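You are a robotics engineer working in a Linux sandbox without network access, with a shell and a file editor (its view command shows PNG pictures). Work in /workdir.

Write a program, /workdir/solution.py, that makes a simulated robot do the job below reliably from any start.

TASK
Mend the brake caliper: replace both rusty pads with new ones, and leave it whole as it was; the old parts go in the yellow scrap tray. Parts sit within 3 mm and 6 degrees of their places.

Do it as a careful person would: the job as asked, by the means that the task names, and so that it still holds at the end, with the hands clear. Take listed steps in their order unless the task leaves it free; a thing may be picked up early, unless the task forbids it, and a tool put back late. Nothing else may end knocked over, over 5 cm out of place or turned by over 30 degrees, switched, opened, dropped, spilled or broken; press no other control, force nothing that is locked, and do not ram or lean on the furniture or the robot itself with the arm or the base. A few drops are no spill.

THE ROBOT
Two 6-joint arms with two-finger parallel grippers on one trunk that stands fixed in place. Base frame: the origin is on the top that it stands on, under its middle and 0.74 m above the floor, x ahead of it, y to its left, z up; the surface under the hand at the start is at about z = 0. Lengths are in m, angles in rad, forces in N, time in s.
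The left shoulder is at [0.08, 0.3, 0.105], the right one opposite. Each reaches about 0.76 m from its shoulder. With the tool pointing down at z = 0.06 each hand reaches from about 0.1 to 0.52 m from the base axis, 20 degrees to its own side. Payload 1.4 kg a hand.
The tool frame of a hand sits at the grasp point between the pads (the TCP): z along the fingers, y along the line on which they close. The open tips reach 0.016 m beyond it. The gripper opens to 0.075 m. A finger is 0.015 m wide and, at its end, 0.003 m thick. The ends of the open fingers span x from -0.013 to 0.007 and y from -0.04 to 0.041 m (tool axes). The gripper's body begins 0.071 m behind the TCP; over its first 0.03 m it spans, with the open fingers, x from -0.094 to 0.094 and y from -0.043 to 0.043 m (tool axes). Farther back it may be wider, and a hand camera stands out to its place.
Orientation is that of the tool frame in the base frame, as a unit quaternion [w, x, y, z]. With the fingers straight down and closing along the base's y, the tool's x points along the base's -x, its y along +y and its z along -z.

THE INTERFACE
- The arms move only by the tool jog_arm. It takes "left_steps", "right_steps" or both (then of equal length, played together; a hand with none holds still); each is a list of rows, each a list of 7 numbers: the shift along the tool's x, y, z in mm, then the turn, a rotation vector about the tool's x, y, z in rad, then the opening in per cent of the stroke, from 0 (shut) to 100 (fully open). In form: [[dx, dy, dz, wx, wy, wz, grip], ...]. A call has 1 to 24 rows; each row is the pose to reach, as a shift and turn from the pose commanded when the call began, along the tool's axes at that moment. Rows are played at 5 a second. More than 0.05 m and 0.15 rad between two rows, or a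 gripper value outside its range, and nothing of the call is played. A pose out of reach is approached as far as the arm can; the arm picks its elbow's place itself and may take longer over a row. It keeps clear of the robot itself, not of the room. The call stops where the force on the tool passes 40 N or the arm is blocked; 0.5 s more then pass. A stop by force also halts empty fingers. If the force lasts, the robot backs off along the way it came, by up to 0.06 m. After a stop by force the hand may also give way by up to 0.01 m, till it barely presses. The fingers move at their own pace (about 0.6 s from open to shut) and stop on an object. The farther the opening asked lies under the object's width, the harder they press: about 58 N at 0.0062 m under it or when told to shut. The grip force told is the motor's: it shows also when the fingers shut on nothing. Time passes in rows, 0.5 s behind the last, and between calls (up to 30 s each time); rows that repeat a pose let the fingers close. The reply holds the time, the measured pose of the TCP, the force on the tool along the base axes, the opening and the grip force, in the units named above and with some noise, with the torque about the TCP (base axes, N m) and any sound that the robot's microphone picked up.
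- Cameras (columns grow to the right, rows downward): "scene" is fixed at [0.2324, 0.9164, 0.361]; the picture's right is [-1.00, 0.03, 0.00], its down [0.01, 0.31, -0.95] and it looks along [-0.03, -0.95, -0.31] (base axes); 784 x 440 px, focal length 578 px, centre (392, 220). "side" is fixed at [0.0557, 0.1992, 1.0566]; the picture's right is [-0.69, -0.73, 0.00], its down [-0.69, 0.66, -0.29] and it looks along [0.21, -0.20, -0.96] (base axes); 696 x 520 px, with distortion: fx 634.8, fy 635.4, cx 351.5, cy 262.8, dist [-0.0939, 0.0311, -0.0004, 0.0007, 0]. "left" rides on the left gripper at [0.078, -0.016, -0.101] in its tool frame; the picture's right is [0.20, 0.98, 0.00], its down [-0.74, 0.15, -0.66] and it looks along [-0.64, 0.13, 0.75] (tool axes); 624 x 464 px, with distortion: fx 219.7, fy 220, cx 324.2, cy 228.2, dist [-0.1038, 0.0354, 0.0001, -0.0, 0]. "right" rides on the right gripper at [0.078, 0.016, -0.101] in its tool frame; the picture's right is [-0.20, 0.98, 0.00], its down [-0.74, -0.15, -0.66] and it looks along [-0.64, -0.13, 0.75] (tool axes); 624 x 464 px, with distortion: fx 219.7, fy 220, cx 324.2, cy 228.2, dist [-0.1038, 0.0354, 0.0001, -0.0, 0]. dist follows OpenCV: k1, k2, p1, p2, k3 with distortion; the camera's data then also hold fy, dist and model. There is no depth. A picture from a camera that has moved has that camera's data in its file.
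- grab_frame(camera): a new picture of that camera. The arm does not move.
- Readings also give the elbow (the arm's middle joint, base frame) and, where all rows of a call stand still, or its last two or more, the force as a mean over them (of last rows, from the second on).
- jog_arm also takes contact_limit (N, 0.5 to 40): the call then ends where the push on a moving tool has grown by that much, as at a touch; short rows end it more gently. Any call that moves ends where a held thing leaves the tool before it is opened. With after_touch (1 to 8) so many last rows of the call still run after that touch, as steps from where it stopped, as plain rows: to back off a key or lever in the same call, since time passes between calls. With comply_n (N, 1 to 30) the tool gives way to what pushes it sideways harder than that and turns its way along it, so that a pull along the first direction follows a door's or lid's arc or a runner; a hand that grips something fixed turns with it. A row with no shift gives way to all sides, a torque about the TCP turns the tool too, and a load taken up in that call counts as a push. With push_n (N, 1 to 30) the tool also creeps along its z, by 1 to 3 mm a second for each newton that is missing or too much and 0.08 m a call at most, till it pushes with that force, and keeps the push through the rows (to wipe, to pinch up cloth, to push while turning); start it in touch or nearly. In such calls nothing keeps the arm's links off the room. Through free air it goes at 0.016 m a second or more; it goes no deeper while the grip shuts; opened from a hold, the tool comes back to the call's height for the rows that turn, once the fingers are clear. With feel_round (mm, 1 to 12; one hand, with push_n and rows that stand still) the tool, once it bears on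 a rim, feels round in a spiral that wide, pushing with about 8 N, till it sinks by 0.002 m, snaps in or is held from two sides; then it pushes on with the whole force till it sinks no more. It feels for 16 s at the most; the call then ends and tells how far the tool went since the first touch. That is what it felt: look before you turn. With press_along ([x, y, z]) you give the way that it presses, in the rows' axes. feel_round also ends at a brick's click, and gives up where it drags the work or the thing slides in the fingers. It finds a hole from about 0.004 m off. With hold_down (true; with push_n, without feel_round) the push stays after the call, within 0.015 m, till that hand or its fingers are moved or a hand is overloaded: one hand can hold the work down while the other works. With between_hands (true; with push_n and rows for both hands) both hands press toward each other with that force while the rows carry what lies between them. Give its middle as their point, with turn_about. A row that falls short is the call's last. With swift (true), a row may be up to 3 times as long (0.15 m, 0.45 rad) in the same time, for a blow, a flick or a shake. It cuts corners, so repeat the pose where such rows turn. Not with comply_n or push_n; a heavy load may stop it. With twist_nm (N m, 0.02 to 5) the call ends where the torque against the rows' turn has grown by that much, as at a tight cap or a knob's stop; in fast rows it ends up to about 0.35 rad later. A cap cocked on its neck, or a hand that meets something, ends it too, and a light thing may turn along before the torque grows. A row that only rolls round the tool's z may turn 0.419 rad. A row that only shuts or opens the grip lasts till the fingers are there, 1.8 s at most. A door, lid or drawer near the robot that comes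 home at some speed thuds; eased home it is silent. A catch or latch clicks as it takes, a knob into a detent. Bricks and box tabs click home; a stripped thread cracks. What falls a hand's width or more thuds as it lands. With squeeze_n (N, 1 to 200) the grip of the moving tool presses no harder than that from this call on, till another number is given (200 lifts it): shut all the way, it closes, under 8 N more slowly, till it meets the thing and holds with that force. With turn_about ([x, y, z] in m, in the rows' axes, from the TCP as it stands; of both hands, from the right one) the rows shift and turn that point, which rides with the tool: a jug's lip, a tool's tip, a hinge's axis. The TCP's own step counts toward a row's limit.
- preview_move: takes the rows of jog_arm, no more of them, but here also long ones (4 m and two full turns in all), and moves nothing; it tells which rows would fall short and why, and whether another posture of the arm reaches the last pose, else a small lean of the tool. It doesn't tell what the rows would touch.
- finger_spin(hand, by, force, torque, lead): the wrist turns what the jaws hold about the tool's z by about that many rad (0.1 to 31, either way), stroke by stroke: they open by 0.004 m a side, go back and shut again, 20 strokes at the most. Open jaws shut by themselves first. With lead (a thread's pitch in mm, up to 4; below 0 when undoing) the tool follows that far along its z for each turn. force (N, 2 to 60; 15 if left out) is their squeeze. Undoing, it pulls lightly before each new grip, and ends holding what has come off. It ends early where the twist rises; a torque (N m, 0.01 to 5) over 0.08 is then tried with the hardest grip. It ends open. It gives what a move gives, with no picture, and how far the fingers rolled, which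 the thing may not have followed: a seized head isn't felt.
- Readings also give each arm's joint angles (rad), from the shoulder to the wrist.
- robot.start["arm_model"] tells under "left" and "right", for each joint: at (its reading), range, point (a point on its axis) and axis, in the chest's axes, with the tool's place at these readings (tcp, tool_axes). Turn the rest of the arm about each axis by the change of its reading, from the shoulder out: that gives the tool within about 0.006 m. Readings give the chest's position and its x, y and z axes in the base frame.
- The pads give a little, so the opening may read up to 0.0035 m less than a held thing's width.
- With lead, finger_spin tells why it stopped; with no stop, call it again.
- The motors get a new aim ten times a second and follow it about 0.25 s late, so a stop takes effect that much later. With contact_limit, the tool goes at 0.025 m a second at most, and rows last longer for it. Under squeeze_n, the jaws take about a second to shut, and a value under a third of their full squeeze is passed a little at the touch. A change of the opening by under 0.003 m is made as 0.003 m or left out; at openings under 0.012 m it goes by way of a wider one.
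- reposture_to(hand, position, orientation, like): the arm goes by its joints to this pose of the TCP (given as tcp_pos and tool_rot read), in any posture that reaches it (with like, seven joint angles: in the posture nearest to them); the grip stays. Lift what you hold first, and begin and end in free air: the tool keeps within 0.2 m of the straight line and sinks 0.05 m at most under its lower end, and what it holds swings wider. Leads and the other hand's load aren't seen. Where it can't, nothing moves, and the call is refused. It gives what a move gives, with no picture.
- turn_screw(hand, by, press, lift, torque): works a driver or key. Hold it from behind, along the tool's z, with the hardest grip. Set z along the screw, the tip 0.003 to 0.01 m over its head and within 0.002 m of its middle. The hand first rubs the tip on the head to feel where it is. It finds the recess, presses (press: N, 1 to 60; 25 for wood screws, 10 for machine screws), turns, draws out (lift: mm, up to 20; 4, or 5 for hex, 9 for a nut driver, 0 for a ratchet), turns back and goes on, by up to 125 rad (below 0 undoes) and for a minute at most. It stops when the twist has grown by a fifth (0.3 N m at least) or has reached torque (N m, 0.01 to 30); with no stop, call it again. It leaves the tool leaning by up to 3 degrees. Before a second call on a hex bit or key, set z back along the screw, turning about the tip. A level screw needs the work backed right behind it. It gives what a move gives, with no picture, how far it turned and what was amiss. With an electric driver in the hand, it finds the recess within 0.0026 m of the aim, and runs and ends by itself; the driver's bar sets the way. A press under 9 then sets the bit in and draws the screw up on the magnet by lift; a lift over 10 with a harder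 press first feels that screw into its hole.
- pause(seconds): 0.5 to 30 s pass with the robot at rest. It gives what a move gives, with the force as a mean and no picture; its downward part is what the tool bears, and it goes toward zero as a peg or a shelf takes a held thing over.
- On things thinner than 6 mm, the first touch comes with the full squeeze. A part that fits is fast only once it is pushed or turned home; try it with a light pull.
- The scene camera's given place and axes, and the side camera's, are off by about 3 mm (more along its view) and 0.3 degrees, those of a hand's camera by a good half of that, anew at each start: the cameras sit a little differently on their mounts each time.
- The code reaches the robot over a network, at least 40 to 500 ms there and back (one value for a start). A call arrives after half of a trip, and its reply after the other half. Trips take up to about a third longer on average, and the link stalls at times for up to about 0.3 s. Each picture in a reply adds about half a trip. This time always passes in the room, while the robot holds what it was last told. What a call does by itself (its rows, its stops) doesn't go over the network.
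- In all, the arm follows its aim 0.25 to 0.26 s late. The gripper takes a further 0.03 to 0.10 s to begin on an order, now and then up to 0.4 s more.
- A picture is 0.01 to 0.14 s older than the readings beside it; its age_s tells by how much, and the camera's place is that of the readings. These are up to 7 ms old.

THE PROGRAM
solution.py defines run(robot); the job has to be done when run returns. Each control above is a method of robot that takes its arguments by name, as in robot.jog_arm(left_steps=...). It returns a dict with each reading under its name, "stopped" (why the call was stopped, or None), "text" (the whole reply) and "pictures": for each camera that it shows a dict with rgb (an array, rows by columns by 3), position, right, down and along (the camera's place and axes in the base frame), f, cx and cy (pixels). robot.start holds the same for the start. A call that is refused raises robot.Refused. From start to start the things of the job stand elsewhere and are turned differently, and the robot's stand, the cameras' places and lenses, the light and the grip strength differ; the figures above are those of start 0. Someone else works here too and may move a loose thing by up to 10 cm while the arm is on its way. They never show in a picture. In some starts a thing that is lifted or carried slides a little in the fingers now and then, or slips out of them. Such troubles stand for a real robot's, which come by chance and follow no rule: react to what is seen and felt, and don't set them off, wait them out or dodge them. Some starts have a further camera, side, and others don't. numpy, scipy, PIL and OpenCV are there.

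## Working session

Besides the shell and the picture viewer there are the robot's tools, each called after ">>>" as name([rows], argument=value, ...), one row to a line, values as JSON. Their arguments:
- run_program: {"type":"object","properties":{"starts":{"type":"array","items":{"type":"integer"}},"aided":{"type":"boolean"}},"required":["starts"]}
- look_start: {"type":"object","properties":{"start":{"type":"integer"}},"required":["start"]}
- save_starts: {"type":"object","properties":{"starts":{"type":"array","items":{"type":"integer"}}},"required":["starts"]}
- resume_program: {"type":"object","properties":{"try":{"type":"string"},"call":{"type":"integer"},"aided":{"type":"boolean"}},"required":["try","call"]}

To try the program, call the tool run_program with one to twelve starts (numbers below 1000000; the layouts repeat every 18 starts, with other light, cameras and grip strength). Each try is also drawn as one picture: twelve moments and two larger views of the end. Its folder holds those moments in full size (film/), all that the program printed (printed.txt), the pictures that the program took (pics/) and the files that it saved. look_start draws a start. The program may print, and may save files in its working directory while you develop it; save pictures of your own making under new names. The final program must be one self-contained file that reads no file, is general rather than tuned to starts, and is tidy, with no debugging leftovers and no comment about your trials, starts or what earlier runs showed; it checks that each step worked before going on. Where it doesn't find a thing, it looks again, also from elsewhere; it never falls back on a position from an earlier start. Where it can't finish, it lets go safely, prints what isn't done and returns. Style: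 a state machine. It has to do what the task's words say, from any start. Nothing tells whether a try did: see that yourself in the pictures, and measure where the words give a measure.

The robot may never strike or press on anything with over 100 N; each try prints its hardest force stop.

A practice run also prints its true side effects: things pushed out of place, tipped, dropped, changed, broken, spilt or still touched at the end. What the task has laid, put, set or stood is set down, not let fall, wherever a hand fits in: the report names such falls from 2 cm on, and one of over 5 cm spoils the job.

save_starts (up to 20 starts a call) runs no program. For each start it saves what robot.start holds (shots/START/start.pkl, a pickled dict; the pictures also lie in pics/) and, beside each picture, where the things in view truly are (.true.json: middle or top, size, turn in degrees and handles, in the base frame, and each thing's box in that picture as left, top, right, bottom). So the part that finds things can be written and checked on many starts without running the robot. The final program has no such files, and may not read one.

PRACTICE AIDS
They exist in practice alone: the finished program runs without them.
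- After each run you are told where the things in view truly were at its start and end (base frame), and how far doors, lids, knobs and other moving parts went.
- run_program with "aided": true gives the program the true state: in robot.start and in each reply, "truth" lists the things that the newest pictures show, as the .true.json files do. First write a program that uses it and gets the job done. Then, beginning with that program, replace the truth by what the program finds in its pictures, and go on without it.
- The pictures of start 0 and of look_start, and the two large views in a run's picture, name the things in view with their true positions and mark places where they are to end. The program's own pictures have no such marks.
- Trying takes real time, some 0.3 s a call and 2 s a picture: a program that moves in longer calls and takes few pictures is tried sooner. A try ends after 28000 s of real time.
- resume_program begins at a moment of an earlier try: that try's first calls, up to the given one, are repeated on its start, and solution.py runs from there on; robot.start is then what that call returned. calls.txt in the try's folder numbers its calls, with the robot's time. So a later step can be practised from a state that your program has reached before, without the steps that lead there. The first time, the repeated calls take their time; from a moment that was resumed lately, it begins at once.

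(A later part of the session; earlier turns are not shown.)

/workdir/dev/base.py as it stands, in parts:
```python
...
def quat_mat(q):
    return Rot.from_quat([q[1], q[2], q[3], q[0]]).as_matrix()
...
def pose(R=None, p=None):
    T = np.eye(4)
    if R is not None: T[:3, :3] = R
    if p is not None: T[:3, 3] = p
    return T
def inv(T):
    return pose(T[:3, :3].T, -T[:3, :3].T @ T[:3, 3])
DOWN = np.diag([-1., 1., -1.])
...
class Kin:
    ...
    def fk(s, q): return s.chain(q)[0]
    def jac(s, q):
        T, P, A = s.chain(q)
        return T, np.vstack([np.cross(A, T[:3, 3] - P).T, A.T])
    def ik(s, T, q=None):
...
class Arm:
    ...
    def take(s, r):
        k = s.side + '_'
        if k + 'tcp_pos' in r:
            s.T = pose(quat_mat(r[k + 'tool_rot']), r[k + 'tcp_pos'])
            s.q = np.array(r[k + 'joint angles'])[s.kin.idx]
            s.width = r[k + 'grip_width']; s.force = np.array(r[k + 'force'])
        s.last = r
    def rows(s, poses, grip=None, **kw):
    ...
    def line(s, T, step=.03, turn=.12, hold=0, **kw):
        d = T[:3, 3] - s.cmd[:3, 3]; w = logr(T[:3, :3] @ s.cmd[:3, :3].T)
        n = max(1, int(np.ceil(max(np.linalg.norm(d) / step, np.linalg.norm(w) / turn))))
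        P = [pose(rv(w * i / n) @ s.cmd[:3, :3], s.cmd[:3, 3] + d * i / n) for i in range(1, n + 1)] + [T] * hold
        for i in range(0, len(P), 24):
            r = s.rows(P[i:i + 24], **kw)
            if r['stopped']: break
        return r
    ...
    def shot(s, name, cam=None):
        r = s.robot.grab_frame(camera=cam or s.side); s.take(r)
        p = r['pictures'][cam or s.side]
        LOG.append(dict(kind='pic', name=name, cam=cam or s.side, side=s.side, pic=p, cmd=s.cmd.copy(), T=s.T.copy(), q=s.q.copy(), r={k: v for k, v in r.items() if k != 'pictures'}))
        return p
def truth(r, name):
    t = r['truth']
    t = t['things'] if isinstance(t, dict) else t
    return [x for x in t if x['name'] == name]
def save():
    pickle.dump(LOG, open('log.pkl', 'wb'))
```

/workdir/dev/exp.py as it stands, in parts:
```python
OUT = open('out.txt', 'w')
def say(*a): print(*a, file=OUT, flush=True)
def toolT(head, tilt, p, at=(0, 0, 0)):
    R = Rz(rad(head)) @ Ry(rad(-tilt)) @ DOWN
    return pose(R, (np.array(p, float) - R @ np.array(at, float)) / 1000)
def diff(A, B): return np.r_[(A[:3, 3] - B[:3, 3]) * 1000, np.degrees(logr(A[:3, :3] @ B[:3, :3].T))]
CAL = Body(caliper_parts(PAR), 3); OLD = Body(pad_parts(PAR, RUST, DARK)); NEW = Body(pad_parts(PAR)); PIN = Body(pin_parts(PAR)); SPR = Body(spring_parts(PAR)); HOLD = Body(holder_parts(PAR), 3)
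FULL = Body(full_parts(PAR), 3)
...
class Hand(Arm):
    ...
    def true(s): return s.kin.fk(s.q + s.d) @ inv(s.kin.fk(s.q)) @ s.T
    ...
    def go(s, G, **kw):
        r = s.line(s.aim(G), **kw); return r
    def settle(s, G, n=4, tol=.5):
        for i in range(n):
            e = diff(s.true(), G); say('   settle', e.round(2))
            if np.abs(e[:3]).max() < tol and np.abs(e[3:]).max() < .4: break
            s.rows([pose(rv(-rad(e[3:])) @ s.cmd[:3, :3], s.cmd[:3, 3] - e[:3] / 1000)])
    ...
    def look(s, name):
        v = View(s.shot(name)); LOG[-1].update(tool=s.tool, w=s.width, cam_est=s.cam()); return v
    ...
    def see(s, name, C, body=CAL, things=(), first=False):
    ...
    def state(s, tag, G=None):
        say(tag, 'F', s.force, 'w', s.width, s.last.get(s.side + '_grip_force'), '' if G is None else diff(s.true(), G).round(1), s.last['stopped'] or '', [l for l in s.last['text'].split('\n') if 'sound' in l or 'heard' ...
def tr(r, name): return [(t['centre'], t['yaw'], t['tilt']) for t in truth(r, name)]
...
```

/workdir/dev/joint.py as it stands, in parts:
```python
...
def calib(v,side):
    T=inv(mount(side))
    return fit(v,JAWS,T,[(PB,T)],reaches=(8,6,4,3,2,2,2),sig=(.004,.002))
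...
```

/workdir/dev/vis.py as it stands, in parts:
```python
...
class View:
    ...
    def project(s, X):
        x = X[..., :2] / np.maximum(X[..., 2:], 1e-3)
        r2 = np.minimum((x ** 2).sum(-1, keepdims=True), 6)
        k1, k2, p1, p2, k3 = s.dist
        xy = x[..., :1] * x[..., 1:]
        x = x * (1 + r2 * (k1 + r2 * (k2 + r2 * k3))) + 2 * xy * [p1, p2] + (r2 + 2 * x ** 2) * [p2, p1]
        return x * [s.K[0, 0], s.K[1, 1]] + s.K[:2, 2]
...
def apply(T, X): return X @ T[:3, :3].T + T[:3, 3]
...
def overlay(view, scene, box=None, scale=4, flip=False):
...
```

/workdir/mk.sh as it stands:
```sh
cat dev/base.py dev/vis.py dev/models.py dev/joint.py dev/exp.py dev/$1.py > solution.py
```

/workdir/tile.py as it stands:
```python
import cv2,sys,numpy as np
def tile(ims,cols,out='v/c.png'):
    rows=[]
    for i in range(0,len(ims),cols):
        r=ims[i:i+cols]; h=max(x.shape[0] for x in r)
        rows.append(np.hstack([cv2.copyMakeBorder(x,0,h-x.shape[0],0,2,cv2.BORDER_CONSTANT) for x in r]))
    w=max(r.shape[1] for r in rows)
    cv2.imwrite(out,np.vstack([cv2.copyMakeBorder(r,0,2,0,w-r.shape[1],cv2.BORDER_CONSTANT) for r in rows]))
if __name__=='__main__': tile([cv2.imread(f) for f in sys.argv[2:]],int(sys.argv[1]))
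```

View /workdir/start0/pics/000_scene.png

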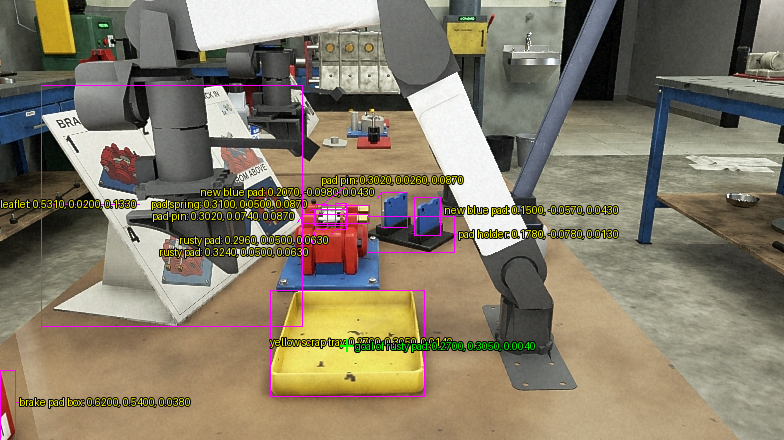

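View /workdir/start0/pics/000_side.png

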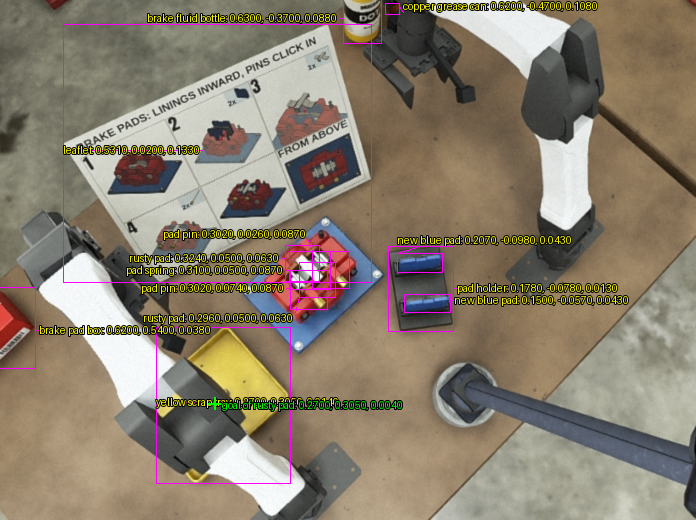

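```bash
cd /workdir; ls runs/006_start0 runs/006_start0/pics; cat runs/006_start0/out.txt; python -c "
import json;d=json.load(open('shots/0/pics/000_side.true.json'));print(json.dumps(d)[:2500])"
```

```text
runs/006_start0:
calls.txt
film
film.png
log.pkl
out.txt
pics
printed.txt
solution.py

runs/006_start0/pics:
000_left.json
000_left.png
000_right.json
000_right.png
000_scene.json
000_scene.png
000_side.json
000_side.png
002_left.json
002_left.png
004_left.json
004_left.png
007_left.json
007_left.png
021_left.json
021_left.png
029_left.json
029_left.png
first q 0.78 1261 moved [ 2.4  4.7 -1.8  0.6  0.3  4.7] d [-0.75  0.34 -0.06  1.15  0.82  4.  ]
above q 0.72 706 moved [ 0.8  2.4 -1.3 -0.1  0.   0.2] d [-1.2  -0.1   0.63  0.69  0.66  3.78]
   settle [ 0.83 -0.31  0.73  0.03  0.02 -0.04]
   settle [-0.69  0.26 -0.25  0.32  0.13 -0.2 ]
shut F [-1.3  2.6  0.9] w 0.0135 58.6 [ 0.3  0.8  0.   0.2 -0.1  0. ]  []
F3 F [2.7 1.2 1. ] w 0.0135 57.7 [-1.9 -0.6 -0.7 -0.   0.2 -0.2]  []
     [(0, 0.087, -90.0, 90)]
F6 F [ 6.5 -0.2  2.6] w 0.0135 57.6 [-3.3 -0.  -0.9  0.   0.5 -0.4]  []
     [(0, 0.087, -90.0, 90)]
F9 F [7.1 0.7 2.3] w 0.0135 57.4 [-4.3  0.2 -1.2  0.5  0.8 -0.5]  []
     [(0, 0.087, -90.0, 90)]
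F12 F [11.6 -0.5  2.6] w 0.0135 58.1 [-7.   0.2 -1.7  0.4  0.9 -0.8]  []
     [(-2, 0.087, -90.0, 90)]
F15 F [13.3 -0.3  6.7] w 0.0135 57.4 [-10.4  -0.3  -2.5   0.7   1.7  -1. ]  []
     [(-5, 0.087, -90.0, 91)]
x-25 F [11.8 -2.3 -4.2] w 0.0135 58.1 [11.6 -1.5  1.2 -0.  -2.6  0.5]  []
     [(-10, 0.087, -90.0, 89)]
x-29 F [12.6 -1.1 -4.3] w 0.0135 58.3 [14.4 -1.4  1.1  0.3 -3.3  0.5]  []
     [(-11, 0.087, -90.0, 89)]
mid q 0.62 547 moved [ 3.8  1.2 -0.9 -0.  -0.   0.1] d [-2.06 -0.    0.8   0.    0.44  2.98]
x-26 F [12.1  1.5 -8.4] w 0.0135 58.1 [14.8 -0.2  0.1  0.5 -3.6  0.5]  []
     [(-11, 0.087, -90.0, 89)]
x-26 F [ 13.7   1.9 -10.6] w 0.0135 58.5 [14.8 -0.3  0.3  0.8 -3.6  0.4]  []
     [(-11, 0.087, -90.0, 89)]
x-26 F [13.1 -0.9 -5.8] w 0.0135 57.9 [15.1 -0.3  0.3  0.6 -3.5  0.5]  []
     [(-11, 0.087, -90.0, 89)]
x-26 F [12.2  2.  -7.5] w 0.0135 58.2 [14.9 -0.4  0.2  0.7 -3.5  0.5]  []
     [(-11, 0.087, -90.0, 89)]
x-26 F [12.1  0.6 -7.5] w 0.0135 58.3 [14.9 -0.4  0.2  0.7 -3.5  0.5]  []
     [(-11, 0.087, -90.0, 89)]
x-26 F [11.9  1.2 -7. ] w 0.0135 58.0 [15.  -0.4  0.2  0.8 -3.6  0.4]  []
     [(-11, 0.087, -90.0, 89)]
out q 0.68 579 moved [-0.1  0.2  0.3  0.1  0.   0.1] d [-2.04  0.06  0.65  0.26  0.5   3.07]
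   settle [56.83 -0.18  0.56  0.91 -3.55  0.5 ]
{"time_s": 0.0, "things": [{"name": "new blue pad", "centre": [0.15, -0.057, 0.043], "size": [0.068, 0.015, 0.066], "yaw": -126.0, "tilt": 0, "foot_top_z": [0.01, 0.076], "box": [404, 294, 450, 312]}, {"name": "new blue pad", "centre": [0.207, -0.098, 0.043], "size": [0.068, 0.015, 0.066], "yaw": -126.0, "tilt": 0, "foot_top_z": [0.01, 0.076], "box": [397, 253, 442, 272]}, {"name": "pad spring", "centre": [0.31, 0.05, 0.087], "size": [0.072, 0.05, 0.013], "yaw": -90.0, "tilt": 0, "foot_top_z": [0.081, 0.094], "box": [289, 251, 330, 289]}, {"name": "pad pin", "centre": [0.302, 0.074, 0.087], "size": [0.015, 0.015, 0.103], "yaw": -90.0, "tilt": 90, "foot_top_z": [0.08, 0.095], "box": [290, 270, 327, 309]}, {"name": "pad pin", "centre": [0.302, 0.026, 0.087], "size": [0.015, 0.015, 0.103], "yaw": -90.0, "tilt": 90, "foot_top_z": [0.08, 0.095], "box": [312, 251, 349, 288]}, {"name": "rusty pad", "centre": [0.296, 0.05, 0.063], "size": [0.068, 0.015, 0.066], "yaw": -90.0, "tilt": 0, "foot_top_z": [0.03, 0.096], "box": [299, 262, 335, 297]}, {"name": "rusty pad", "centre": [0.324, 0.05, 0.063], "size": [0.068, 0.015, 0.066], "yaw": 90.0, "tilt": 0, "foot_top_z": [0.03, 0.096], "box": [285, 245, 319, 281]}, {"name": "scrap", "top": [0.27, 0.305, 0.004], "size": [0.194, 0.154], "yaw": -90.0}, {"name": "yellow scrap tray", "centre": [0.27, 0.305, 0.014], "size": [0.2, 0.16, 0.028], "yaw": -90.0, "tilt": 0, "foot_top_z": [0.0, 0.028], "box": [156, 327, 290, 483]}, {"name": "brake fluid bottle", "centre": [0.63, -0.37, 0.088], "size": [0.068, 0.068, 0.175], "yaw": -90.0, "tilt": 0, "foot_top_z": [0.0, 0.175], "box": [343, -8, 381, 43]}, {"name": "copper grease can", "centre": [0.62, -0.47, 0.108], "size": [0.065, 0.065, 0.215], "yaw":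 -105.0, "tilt": 0, "foot_top_z": [0.0, 0.215], "box": [385, 3, 399, 14]}, {"name": "leaflet", "centre": [0.531, 0.02, 0.133], "size": [0.42, 0.193, 0.265], "yaw": -105.0, "tilt": 0, "foot_top_z": [0.0, 0.265], "box": [63, 24, 371, 282]}, {"name": "pad holder", "centre": [0.178, -0.078, 0.013], "size": [0.09, 0.14, 0.026], "yaw": -126.0, "tilt": 0, "foot_top_z": [0.0, 0.026], "box": [388, 246, 453, 331]}, {"name": "brake pad box", "centre": [0.62, 0.54, 0.038], "size": [0.17, 0.09, 0.075], "yaw": -86.0, "tilt": 0, "foot_top_z": [0.0, 0.075], "box": [-7, 287, 35, 368]}]}
```

```bash
cd /workdir; cat > dev/e4.py <<'EOF'
STIFF = np.array([130., 130, 130, 12.5, 12.5, 12.5])
def press(s, G, F, **kw):
    q = s.kin.ik(G, s.q + s.d) - s.d
    J = s.kin.jac(q)[1]
    T = s.kin.fk(q + J[:3].T @ np.asarray(F, float) / STIFF)
    return s.line(T, step=.012, turn=.05, **kw)
Hand.press = press
def give(s, u):
    J = s.kin.jac(s.q)[1][:3]
    return u @ (J / STIFF) @ J.T @ u * 1000
def run(robot):
    L = Hand(robot, 'left')
    c = truth(robot.start, 'pad spring')[0]['centre']; C = pose(None, [c[0], c[1], 0])
    try:
        L.go(pose(DOWN, [.26, .3, .15]))
        L.tool = calib(L.look('cal'), 'left')[0]
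        L.go(C @ toolT(0, 15, [-40, 0, 150])); L.see('first', C, FULL, first=True)
        for y in (24, -24):
            G = lambda dx=0, dz=0: C @ toolT(0, 30, [-54 + dx, y, 87.5 + dz], (-1.5, 0, 8))
            px = lambda: [(round((t['centre'][0] - c[0]) * 1000 + 8), t['centre'][2], t['yaw'], t['tilt']) for t in truth(L.last, 'pad pin') if abs(t['centre'][1] - c[1] - y / 1000) < .02]
            L.go(G(-5, 25), grip=40); L.see('above', C)
            L.go(G(0, 0), step=.01); L.settle(G(), 2)
            L.rows([L.cmd] * 4, grip=0); L.state('shut', G())
            F = 4; x = 0; cx = give(L, np.array([1., 0, 0])); say('give', cx)
            for i in range(30):
                goal = max(x - 6, -69)
                L.press(G(goal), [-F, 0, 0]); L.state(f'x{goal:.0f} F{F:.1f}', G(goal)); say('    ', px())
                x = diff(L.true(), G())[0]
                F = np.clip(F + .7 * (x - goal) / cx, 0, 30)
                if x < -67: break
            L.see('out', C); L.settle(G(-69), 3); L.see('out2', C); say(px())
            L.rows([L.cmd] * 4, grip=40); L.state('open', G(-69)); say(px())
            L.go(G(-69, 30)); L.see('free', C); say(px())
        L.go(C @ toolT(-90, 25, [-30, 0, 130]), grip=100); L.see('side', C); L.shot('scene', 'scene')
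        L.take(robot.pause(seconds=30)); L.take(robot.pause(seconds=30)); L.see('side2', C); say(tr(L.last, 'pad pin'))
    finally:
        save()
EOF
sh mk.sh e4
```

```text
(no output)
```

>>> run_program(starts=[0], aided=true)

```text
start 0: the program ran to its end; ended at 125 s after 64 calls; force stops 0; side effects: none; picture: runs/007_start0/film.png
truly, at the start (base frame, m): new blue pad middle [0.15, -0.057, 0.043], turned -126.0 degrees; new blue pad middle [0.207, -0.098, 0.043], turned -126.0 degrees; pad spring middle [0.31, 0.05, 0.087], turned -90.0 degrees; pad pin middle [0.302, 0.074, 0.087], turned -90.0 degrees; pad pin middle [0.302, 0.026, 0.087], turned -90.0 degrees; rusty pad middle [0.296, 0.05, 0.063], turned -90.0 degrees; rusty pad middle [0.324, 0.05, 0.063], turned 90.0 degrees; scrap top [0.27, 0.305, 0.004], turned -90.0 degrees; yellow scrap tray middle [0.27, 0.305, 0.014], turned -90.0 degrees; brake fluid bottle middle [0.63, -0.37, 0.088], turned -90.0 degrees; copper grease can middle [0.62, -0.47, 0.108], turned -105.0 degrees; leaflet middle [0.531, 0.02, 0.133], turned -105.0 degrees; pad holder middle [0.178, -0.078, 0.013], turned -126.0 degrees; brake pad box middle [0.62, 0.54, 0.038], turned -86.0 degrees
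truly, at the end (base frame, m): new blue pad middle [0.15, -0.057, 0.043], turned -126.0 degrees; new blue pad middle [0.207, -0.098, 0.043], turned -126.0 degrees; pad spring middle [0.31, 0.05, 0.087], turned -90.0 degrees; pad pin middle [0.236, 0.074, 0.085], turned -89.0 degrees; pad pin middle [0.231, 0.026, 0.084], turned -90.0 degrees; rusty pad middle [0.296, 0.05, 0.063], turned -90.0 degrees; rusty pad middle [0.324, 0.05, 0.063], turned 90.0 degrees; scrap top [0.27, 0.305, 0.004], turned -90.0 degrees; pad holder middle [0.178, -0.078, 0.013], turned -126.0 degrees; brake fluid bottle middle [0.63, -0.37, 0.088], turned -90.0 degrees; leaflet middle [0.531, 0.02, 0.133], turned -105.0 degrees; yellow scrap tray middle [0.27, 0.305, 0.014], turned -90.0 degrees; copper grease can middle [0.62, -0.47, 0.108], turned -105.0 degrees
```

```bash
cd /workdir; cat $(ls -d runs/* | tail -1)/out.txt | paste -sd' ' | sed 's/ \(x-[0-9]* F\|above\|out\|free\|side\|shut\|open\)/\n\1/g' | tr -s ' '
```

```text
first q 0.79 1246 moved [ 1.7 5.3 -1.7 0.5 0.2 4.8] d [-0.72 0.08 0.23 1.06 0.84 4.04]
above q 0.71 722 moved [ 0.9 1.1 -1.2 0.1 0.1 0.1] d [-1.03 0.04 0.52 0.78 0.75 3.79] settle [0.7 0.31 1.15 0.16 0.01 0.29] settle [-0.29 -0.59 -0.65 0.17 0.01 -0.18]
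shut F [-0.8 1.1 0.8] w 0.0135 58.6 [-0.3 0.8 -0.8 0.1 0. -0.2] [] give 3.2560629334524576
x-6 F4.0 F [7. 1.3 0.1] w 0.0135 57.7 [ 2.3 -1.4 -1.5 0.1 -0.6 0. ] [] [(0, 0.087, -89.0, 90)]
x-10 F4.5 F [10.3 -2. 0.4] w 0.0135 57.6 [ 5.4 -1.8 -0.9 0.2 -1.3 0.1] [] [(0, 0.087, -89.0, 90)]
x-10 F5.7 F [10.8 -1.4 0.1] w 0.0135 58.3 [ 5.1 -1.4 -1.2 0.5 -1.5 0.1] [] [(-1, 0.087, -89.0, 90)]
x-11 F6.8 F [10.9 -0.2 -0.4] w 0.0135 58.0 [ 4.1 -1.2 -1.3 0.4 -1.2 -0. ] [] [(-2, 0.087, -89.0, 90)]
x-13 F7.6 F [10.7 -0.9 -0.4] w 0.0135 57.8 [ 2.4 -0.9 -1.1 0.4 -1. -0.3] [] [(-6, 0.087, -90.0, 89)]
x-17 F8.2 F [ 8.9 1.9 -0.5] w 0.0135 58.3 [ 2.5 -1. -1. 0.2 -1. -0.1] [] [(-9, 0.087, -90.0, 89)]
x-20 F8.7 F [11.8 -1.4 -0.2] w 0.0135 59.1 [ 0.8 -1.4 -0.9 0.3 -1.1 -0.2] [] [(-14, 0.087, -90.0, 89)]
x-25 F8.9 F [11.8 0.1 1. ] w 0.0135 58.0 [ 2.1 -1.4 -1.1 0.5 -0.9 -0.3] [] [(-18, 0.087, -90.0, 89)]
x-29 F9.3 F [11.3 -0.3 -0.3] w 0.0135 58.1 [ 1.1 -1.2 -0.8 0.5 -0.9 -0.4] [] [(-23, 0.087, -90.0, 89)]
x-34 F9.6 F [12.3 -1.5 -0.4] w 0.0135 57.7 [ 0.2 -1.5 -0.6 0.4 -0.9 -0.4] [] [(-29, 0.087, -90.0, 89)]
x-40 F9.6 F [ 8.8 0.9 -0.1] w 0.0135 57.8 [ 0.6 -1.5 -0.9 0.4 -0.8 -0.3] [] [(-34, 0.088, -90.0, 89)]
x-45 F9.7 F [11.3 -0.8 0.4] w 0.0135 58.4 [ 2. -1.7 -0.4 0.6 -0.8 -0.4] [] [(-38, 0.088, -90.0, 89)]
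x-49 F10.2 F [ 3.9 -2. 1.9] w 0.0135 57.9 [-16.4 0.7 -4.4 0.3 4. -1.8] ['heard: pop'] [(-62, 0.085, -91.0, 93)]
x-69 F6.7 F [-0.4 0.7 -0.3] w 0.0135 58.6 [-18.1 2.2 -4.4 1. 5. -1.5] [] [(-86, 0.084, -92.0, 93)]
out q 0.8 640 moved [3.1 0.4 0.4 0.2 0.3 0.3] d [-1.92 0.44 0.04 0.97 0.43 3.23] settle [-15.03 2.64 -3.96 1.21 5.35 -1.15] settle [-12.66 3.31 -4.09 0.52 4.07 -0.88] settle [ 6.62 0.06 0.8 -0.05 -1.98 0.5 ]
out2 q 0.77 687 moved [-0.4 0. 0.3 -0.4 0.2 -0.1] d [-2.04 0.03 0.31 0.68 0.1 3.05] [(-66, 0.088, -90.0, 90)]
open F [ 0.3 -0.3 0.3] w 0.0302 0.1 [ 3.6 -1.9 2.4 -0.8 -1.5 0.2] [] [(-66, 0.085, -89.0, 93)]
free q 0.83 884 moved [-1.2 0.9 1.1 -0.1 0.1 -0.3] d [-1.93 -0.38 0.39 0.85 -0.04 2.8 ] [(-66, 0.085, -89.0, 93)]
above q 0.62 633 moved [-3.6 -3.2 -1.7 0.1 -0.5 0.1] d [-0.81 -0.1 0.52 0.78 0.74 3.95] settle [ 0.5 -0.27 1.22 0.17 -0.3 0.24] settle [-0.24 -0.16 -0.48 0.14 0.3 0. ]
shut F [-0.5 -2.5 0.7] w 0.0138 57.8 [-0.3 0.2 -1.5 -0.2 0.3 0. ] [] give 3.2936209477486957
x-6 F4.0 F [ 8.1 -1.6 -0.1] w 0.0138 58.2 [ 1.5 -1.7 -1.4 -0. -0.3 -0.3] [] [(0, 0.087, -90.0, 90)]
x-10 F4.3 F [12.2 -1.3 0. ] w 0.0135 58.2 [ 5.2 -2.1 -1.2 0.6 -1.6 -0. ] [] [(0, 0.087, -90.0, 89)]
x-11 F5.4 F [10.2 -1.5 0. ] w 0.0135 58.0 [ 5.5 -1.8 -1.5 0.6 -1.6 -0. ] [] [(-1, 0.087, -90.0, 89)]
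x-12 F6.6 F [11.1 -0.5 0. ] w 0.0135 58.4 [ 4.6 -1.9 -1.6 0.5 -1.5 -0.2] [] [(-2, 0.087, -90.0, 89)]
x-13 F7.6 F [13. -3.4 -0.1] w 0.0135 58.4 [ 4.1 -1.9 -1.6 0.5 -1.6 -0.2] [] [(-3, 0.087, -90.0, 89)]
x-15 F8.4 F [9.9 0.3 0.4] w 0.0135 57.7 [ 3.2 -1.5 -1.8 0.4 -1.2 -0.3] [] [(-6, 0.087, -90.0, 89)]
x-18 F9.1 F [10.6 2.1 -0.4] w 0.0135 58.0 [ 1.2 -1.7 -1.8 0.3 -1.1 -0.4] [] [(-11, 0.087, -90.0, 89)]
x-23 F9.4 F [10.9 -3. 0.5] w 0.0135 57.5 [ 0.7 -1.8 -1.8 0.4 -1.1 -0.3] [] [(-16, 0.087, -90.0, 89)]
x-28 F9.5 F [10.7 0.7 0.6] w 0.0135 58.0 [-0.1 -1.8 -1.6 0.1 -0.9 -0.4] [] [(-22, 0.087, -90.0, 89)]
x-34 F9.5 F [11.1 -0.5 -0.8] w 0.0135 57.6 [ 0.3 -1.9 -1.4 0.3 -0.8 -0.5] [] [(-28, 0.087, -90.0, 89)]
x-40 F9.6 F [10.7 -1.5 1.2] w 0.0135 58.2 [-0.8 -1.8 -1.4 0.4 -0.7 -0.6] [] [(-35, 0.088, -90.0, 89)]
x-47 F9.4 F [ 4.1 -2.5 1.5] w 0.0138 57.7 [-6.1 -0.9 -2.6 0.7 0.9 -1.1] [] [(-48, 0.087, -91.0, 90)]
x-59 F8.1 F [-0.3 -1.9 1.4] w 0.0135 58.1 [-18.9 0.5 -6.3 0.7 5. -1.6] ['heard: pop'] [(-75, 0.084, -92.0, 93)]
out q 0.76 626 moved [3.7 2.2 0.8 0.1 0.8 0.2] d [-2.08 -0.08 0.23 1.04 -0.15 2.91] settle [-5.02 2.68 -5.49 0.8 5.8 -1.41] settle [-7.09 0.92 -0.77 0.29 2.23 -0.43] settle [-0.61 2.04 0.28 0.39 0.22 0.03]
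out2 q 0.77 628 moved [-1.4 -0.7 0.5 -0.2 0.2 -0.1] d [-1.94 -0.15 0.12 1.13 -0.43 3.04] [(-71, 0.087, -91.0, 90)]
open F [1. 1.9 0.1] w 0.0305 0.1 [ 0.3 -0.2 0.6 0. -0.7 0.1] [] [(-71, 0.084, -90.0, 94)]
free q 0.67 667 moved [ 1.6 -0.6 0.6 -0.1 0.5 -0.2] d [-2.51 -0.01 -0.22 1.03 -1. 2.28] [(-71, 0.084, -90.0, 94)]
side q 0.1 72 moved [-0.4 -0.9 0.7 0. -0.1 0.2] d [-2.29 -0.06 -0.32 0.99 -0.8 2.63]
side2 q 0.09 90 moved [-1.1 0.6 0.4 0.1 -0. -0.3] d [-2.2 -0.24 -0.23 1.19 -0.79 2.37] [([0.236, 0.074, 0.085], -89.0, 93), ([0.231, 0.026, 0.084], -90.0, 94)]
```

```bash
cd /workdir; cat > dev/lib.py <<'EOF'
import os
for n in ('base','vis','models','joint','exp'):
    src=open(f'/workdir/dev/{n}.py').read().replace("OUT = open('out.txt', 'w')","import sys; OUT = sys.stdout")
    exec(src,globals())
import sys; sys.path.insert(0,'/workdir')
from tile import tile
def pics(run):
    return [l for l in pickle.load(open(f'/workdir/runs/{run}/log.pkl','rb')) if l['kind']=='pic']
EOF
cat > dev/t8.py <<'EOF'
exec(open('/workdir/dev/lib.py').read())
P=pics('007_start0'); C=pose(None,[.31,.05,0]); ims=[]
for l in P:
    if l['name'] in('side','out2'):
        v=View(l['pic']); ims.append(overlay(v,[(CAL,inv(l['cam_est'])@C)],box=[130,60,500,400],scale=2))
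tile(ims,2)
EOF
python dev/t8.py; python - <<'EOF'
import pickle
L=pickle.load(open('/workdir/dev/lay.pkl','rb'))
print(type(L)); 
for l in (L.items() if isinstance(L,dict) else L): print(l)
EOF
```

```text
<class 'list'>
([0.31, 0.05], [0.178, -0.078], -36.0, [0.531, 0.02], -15.0)
([0.36, 0.1], [0.241, -0.105], 0.0, [0.55, 0.222], -2.0)
([0.36, -0.05], [0.393, -0.261], 6.0, [0.595, 0.104], 4.0)
([0.31, -0.05], [0.365, -0.307], 11.0, [0.528, 0.017], -6.0)
([0.26, 0.1], [0.336, -0.081], 2.0, [0.464, 0.237], 7.0)
([0.36, 0.1], [0.328, -0.138], -3.0, [0.572, 0.16], 17.0)
([0.36, 0.1], [0.282, -0.156], 24.0, [0.631, 0.219], 1.0)
([0.36, 0.15], [0.197, -0.061], 40.0, [0.608, 0.173], 0.0)
([0.26, 0.1], [0.159, -0.099], -18.0, [0.471, 0.099], 2.0)
([0.26, 0.05], [0.346, -0.208], 30.0, [0.484, 0.13], -5.0)
([0.26, 0.1], [0.147, -0.054], -29.0, [0.466, 0.25], 12.0)
([0.31, 0.05], [0.23, -0.136], 38.0, [0.545, 0.166], -6.0)
([0.31, 0.05], [0.331, -0.149], 0.0, [0.574, 0.051], -2.0)
([0.36, 0.1], [0.217, -0.089], 23.0, [0.572, 0.194], -6.0)
([0.36, 0.05], [0.348, -0.175], 10.0, [0.579, 0.148], 1.0)
([0.36, 0.15], [0.312, -0.106], -25.0, [0.559, 0.136], 12.0)
([0.36, 0.15], [0.385, -0.078], 12.0, [0.581, 0.305], 7.0)
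([0.31, 0.0], [0.3, -0.201], 26.0, [0.549, 0.014], -10.0)
```

View /workdir/v/c.png

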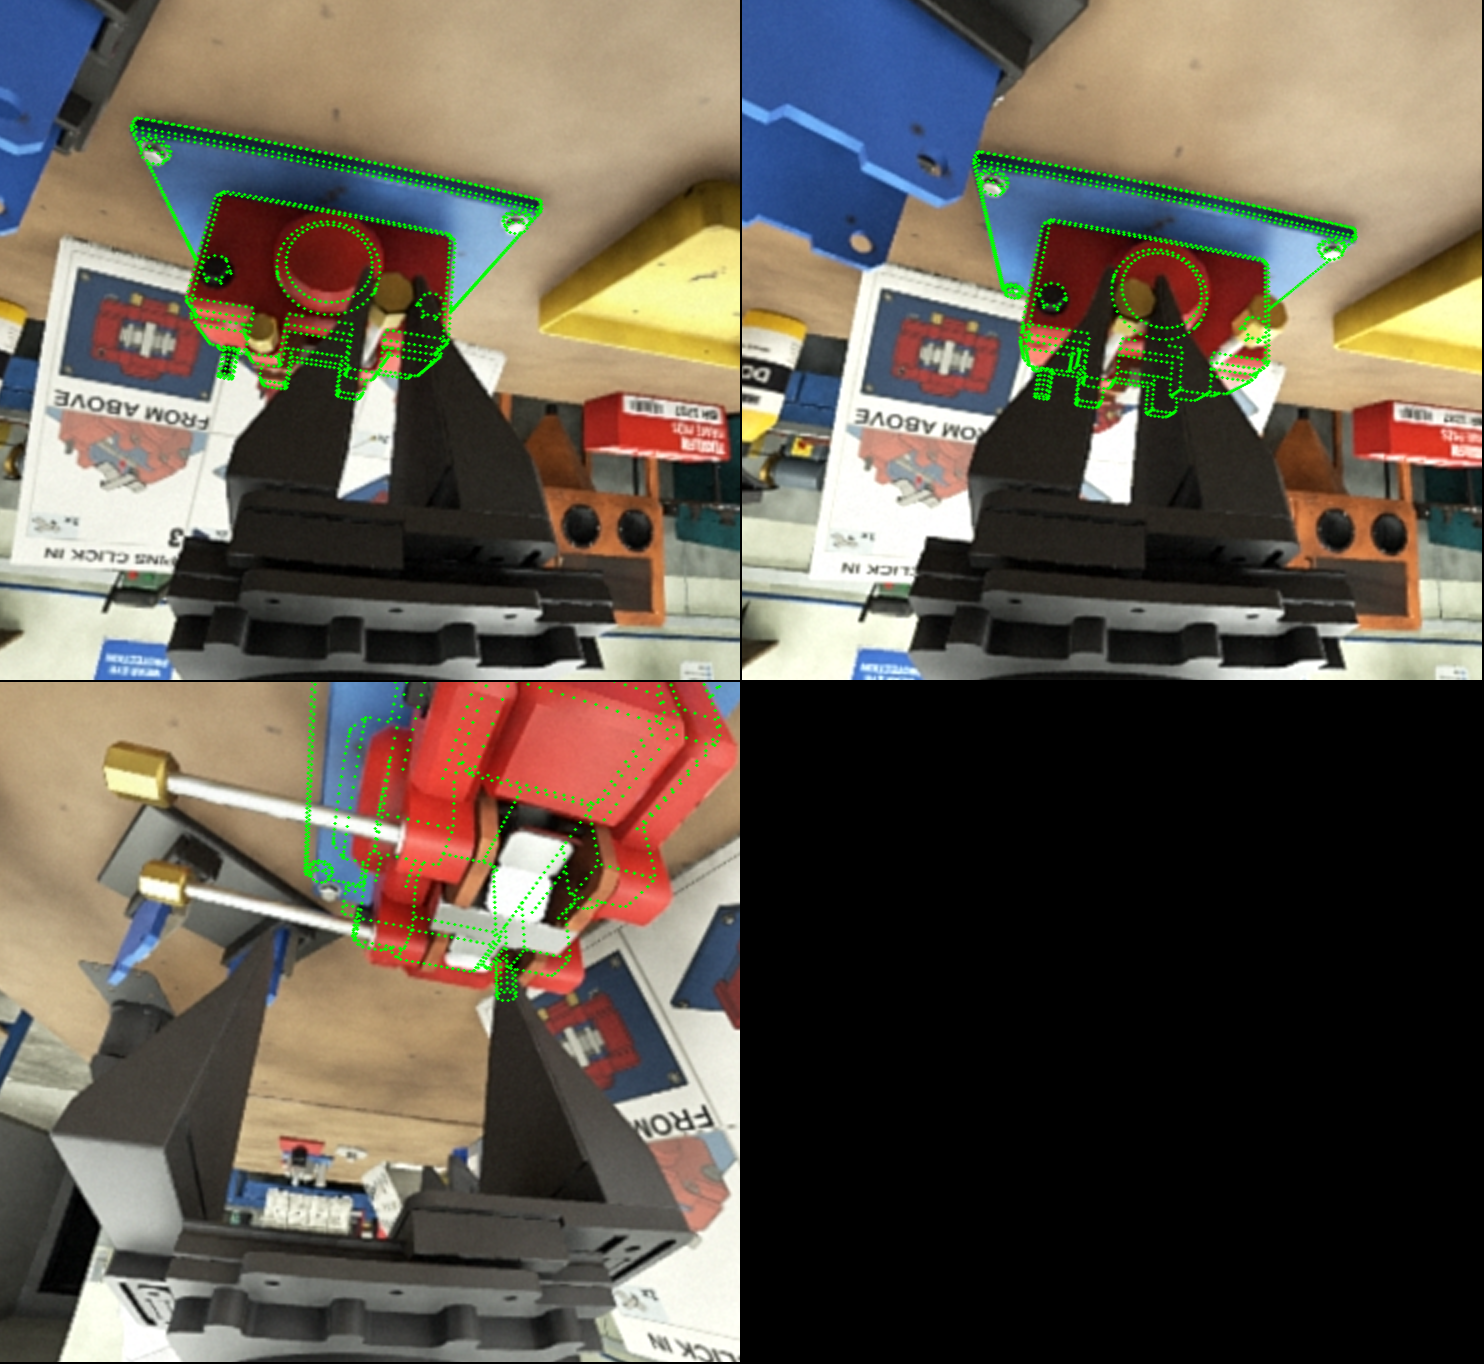

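```bash
cd /workdir; cat > dev/t9.py <<'EOF'
exec(open('/workdir/dev/lib.py').read())
P=pics('007_start0'); ims=[]
def draw(v,T,box,sc):
    im=cv2.resize(v.rgb[...,::-1],None,fx=sc,fy=sc,interpolation=cv2.INTER_CUBIC)
    def ln(a,b,c):
        p=(v.project(apply(inv(v.T)@T,np.array([a,b])/1000))+.5)*sc
        cv2.line(im,tuple(p[0].astype(int)),tuple(p[1].astype(int)),c,1,cv2.LINE_AA)
    for z in(0,-71,-101,-150,-200):
        ln((-100,0,z),(100,0,z),(0,0,255)); ln((0,-100,z),(0,100,z),(0,255,0))
        for k in(-100,-50,50,100):
            ln((k,0,z-3),(k,0,z+3),(0,0,255)); ln((0,k,z-3),(0,k,z+3),(0,255,0))
    ln((0,0,16),(0,0,-200),(255,255,0))
    return im[box[1]*sc:box[3]*sc,box[0]*sc:box[2]*sc]
l=[x for x in P if x['name']=='scene'][0]
ims.append(draw(View(l['pic']),l['T'],[120,0,400,240],2))
S=pickle.load(open('/workdir/shots/0/start.pkl','rb'))
T=pose(quat_mat(S['left_tool_rot']),S['left_tcp_pos'])
ims.append(draw(View(S['pictures']['scene']),T,[60,40,340,280],2))
T=pose(quat_mat(S['right_tool_rot']),S['right_tcp_pos'])
ims.append(draw(View(S['pictures']['side']),T,[330,0,500,130],3))
tile(ims,3)
L=pickle.load(open('/workdir/runs/007_start0/log.pkl','rb')); K=Kin(S,'left'); print(K.range, K.pt)
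print(np.abs(np.array([diff(K.fk(l['q']),l['T']) for l in L])).max(0))
EOF
python dev/t9.py
```

```text
[[-2.5831  3.0194]
 [-1.5359  2.0595]
 [ 0.0349  3.0543]
 [-1.5359  1.5359]
 [ 0.0349  3.1067]
 [-2.0595  2.0595]] [[0.0598 0.3    0.064 ]
 [0.0798 0.2999 0.1049]
 [0.1901 0.2993 0.3448]
 [0.4415 0.2981 0.3659]
 [0.4814 0.298  0.2921]
 [0.4421 0.298  0.2566]]
[0.6614 0.6031 0.8349 0.2276 0.1327 0.1488]
```

View /workdir/v/c.png

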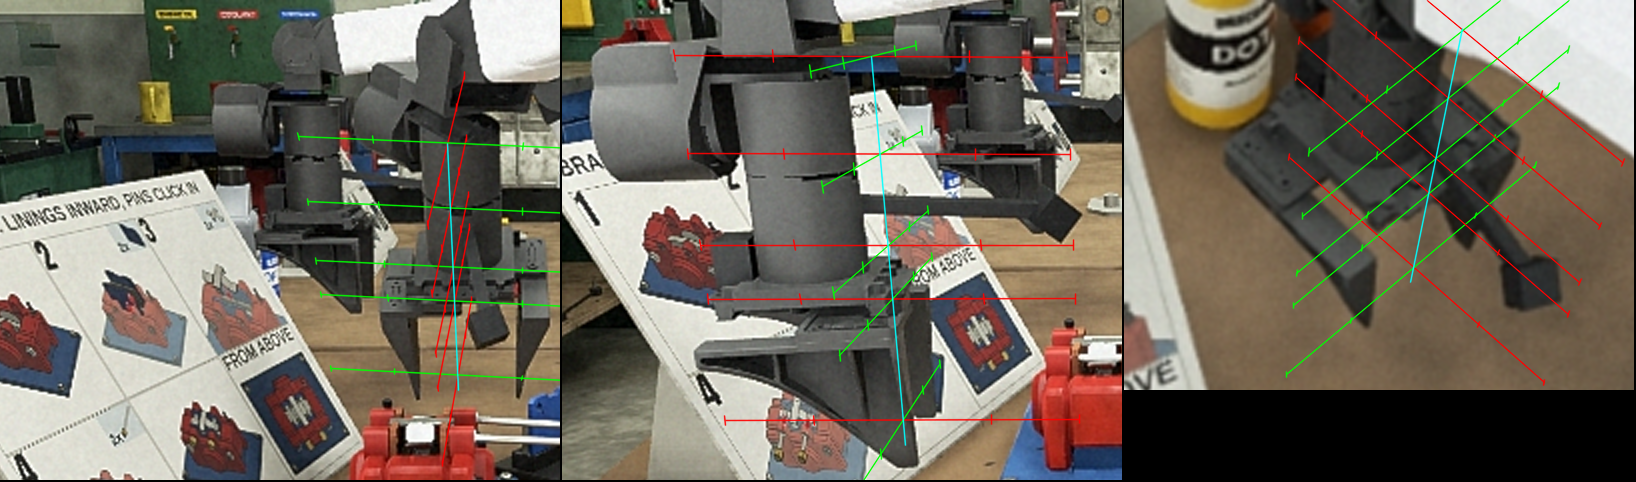

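```bash
cd /workdir; python - <<'EOF'
import pickle,cv2,numpy as np
L=pickle.load(open('runs/007_start0/log.pkl','rb'))
r=[l['r'] for l in L if 'pop' in l['r']['text']][0]
print([k for k in r]); print(r['text'][:1200])
from tile import tile
tile([cv2.resize(cv2.imread(f'shots/{i}/pics/000_scene.png'),None,fx=.42,fy=.42,interpolation=cv2.INTER_AREA) for i in range(18)],5)
EOF
cat dev/reach.py | head -40
```

```text
['stopped', 'text', 'clock', 'left_tcp_pos', 'left_tool_rot', 'left_force', 'left_ft_torque', 'left_grip_width', 'left_grip_force', 'left_joint angles', 'left_elbow', 'right_tcp_pos', 'right_tool_rot', 'right_force', 'right_ft_torque', 'right_grip_width', 'right_grip_force', 'right_joint angles', 'right_elbow', "left joints allow a turn about the tool's z of", 'chest position', 'chest axes', 'heard', 'truth']
clock: 25.3
left_tcp_pos: [0.1813, 0.0691, 0.092]
left_tool_rot: [0.224, 0.055, 0.973, -0.009]
left_force: [3.9, -2.0, 1.9]
left_ft_torque: [-0.02, -0.15, 0.01]
left_grip_width: 0.0135
left_grip_force: 57.9
left_joint angles: [1.201, -0.155, 0.0, 2.094, 0.988, 1.972, 1.045]
left_elbow: [0.0532, 0.3189, 0.366]
right_tcp_pos: [0.3984, -0.2977, 0.131]
right_tool_rot: [0.0, -0.001, 1.0, 0.002]
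right_force: [-0.1, 0.0, -0.1]
right_ft_torque: [-0.01, 0.03, -0.02]
right_grip_width: 0.0751
right_grip_force: 0.0
right_joint angles: [0.005, 0.435, 0.0, 1.269, 1.436, 1.567, 0.003]
right_elbow: [0.1912, -0.2989, 0.344]
left joints allow a turn about the tool's z of: [3.316, -0.873]
chest position: [-0.0002, 0.0, 0.1049]
chest axes: [[1.0, 0.0, 0.0], [0.0, 1.0, 0.0], [0.0, 0.0, 1.0]]
heard: pop
exec(open('dev/base.py').read())
import json,glob
st=pickle.load(open('shots/0/start.pkl','rb')); K={s:Kin(st,s) for s in('left','right')}
lay=[]
for s in range(18):
    th={t['name']:t for f in glob.glob(f'shots/{s}/pics/*.true.json') for t in json.load(open(f))['things']}
    lay.append((th['pad spring']['centre'][:2],th['pad holder']['centre'][:2],th['pad holder']['yaw']+90,th['leaflet']['centre'][:2],th['leaflet']['yaw']+90))
pickle.dump(lay,open('dev/lay.pkl','wb'))
def margin(side,T):
    k=K[side]; q0=k.at.copy(); d=T[:3,3]-k.pt[0]; q0[0]=np.arctan2(d[1],d[0])*k.ax[0][2]
    q=k.ik(T,q0)
    if q is None: return -99
    q[5]=(q[5]+np.pi)%(2*np.pi)-np.pi
    return int(np.degrees(min((q-k.range[:,0]).min(),(k.range[:,1]-q).min())))
def tool(head,tilt,p): return pose(Rz(rad(head))@Ry(rad(-tilt))@DOWN,p)
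if __name__=='__main__':
  for c in sorted({tuple(l[0]) for l in lay}):
    print(c,'pin',[min(margin('left',tool(0,a,[c[0]+dx,c[1]+dy,z])) for dx in(-.055,-.125) for dy in(-.024,.024) for z in(.09,.13)) for a in(15,25,35,45)],
      'Lface',[min(margin('left',tool(-90,a,[c[0]+dx,c[1],z])) for dx in(-.02,.02) for z in(.095,.165)) for a in(10,20,25,30,35)],
      'Rface',[min(margin('right',tool(90,a,[c[0]+dx,c[1],z])) for dx in(-.02,) for z in(.095,.165)) for a in(20,30,40,50)])
  for i,(c,h,psi,_,_) in enumerate(lay):
    print(i,c,h,psi,'R',[min(margin('right',tool(psi+90,a,np.r_[h,z]+Rz(rad(psi))@[dx,0,0])) for dx in(-.04,.03) for z in(.075,.12)) for a in(0,10,20,30)],
      'L',[min(margin('left',tool(psi-90,a,np.r_[h,z]+Rz(rad(psi))@[dx,0,0])) for dx in(-.04,.03) for z in(.075,.12)) for a in(20,30)])
```

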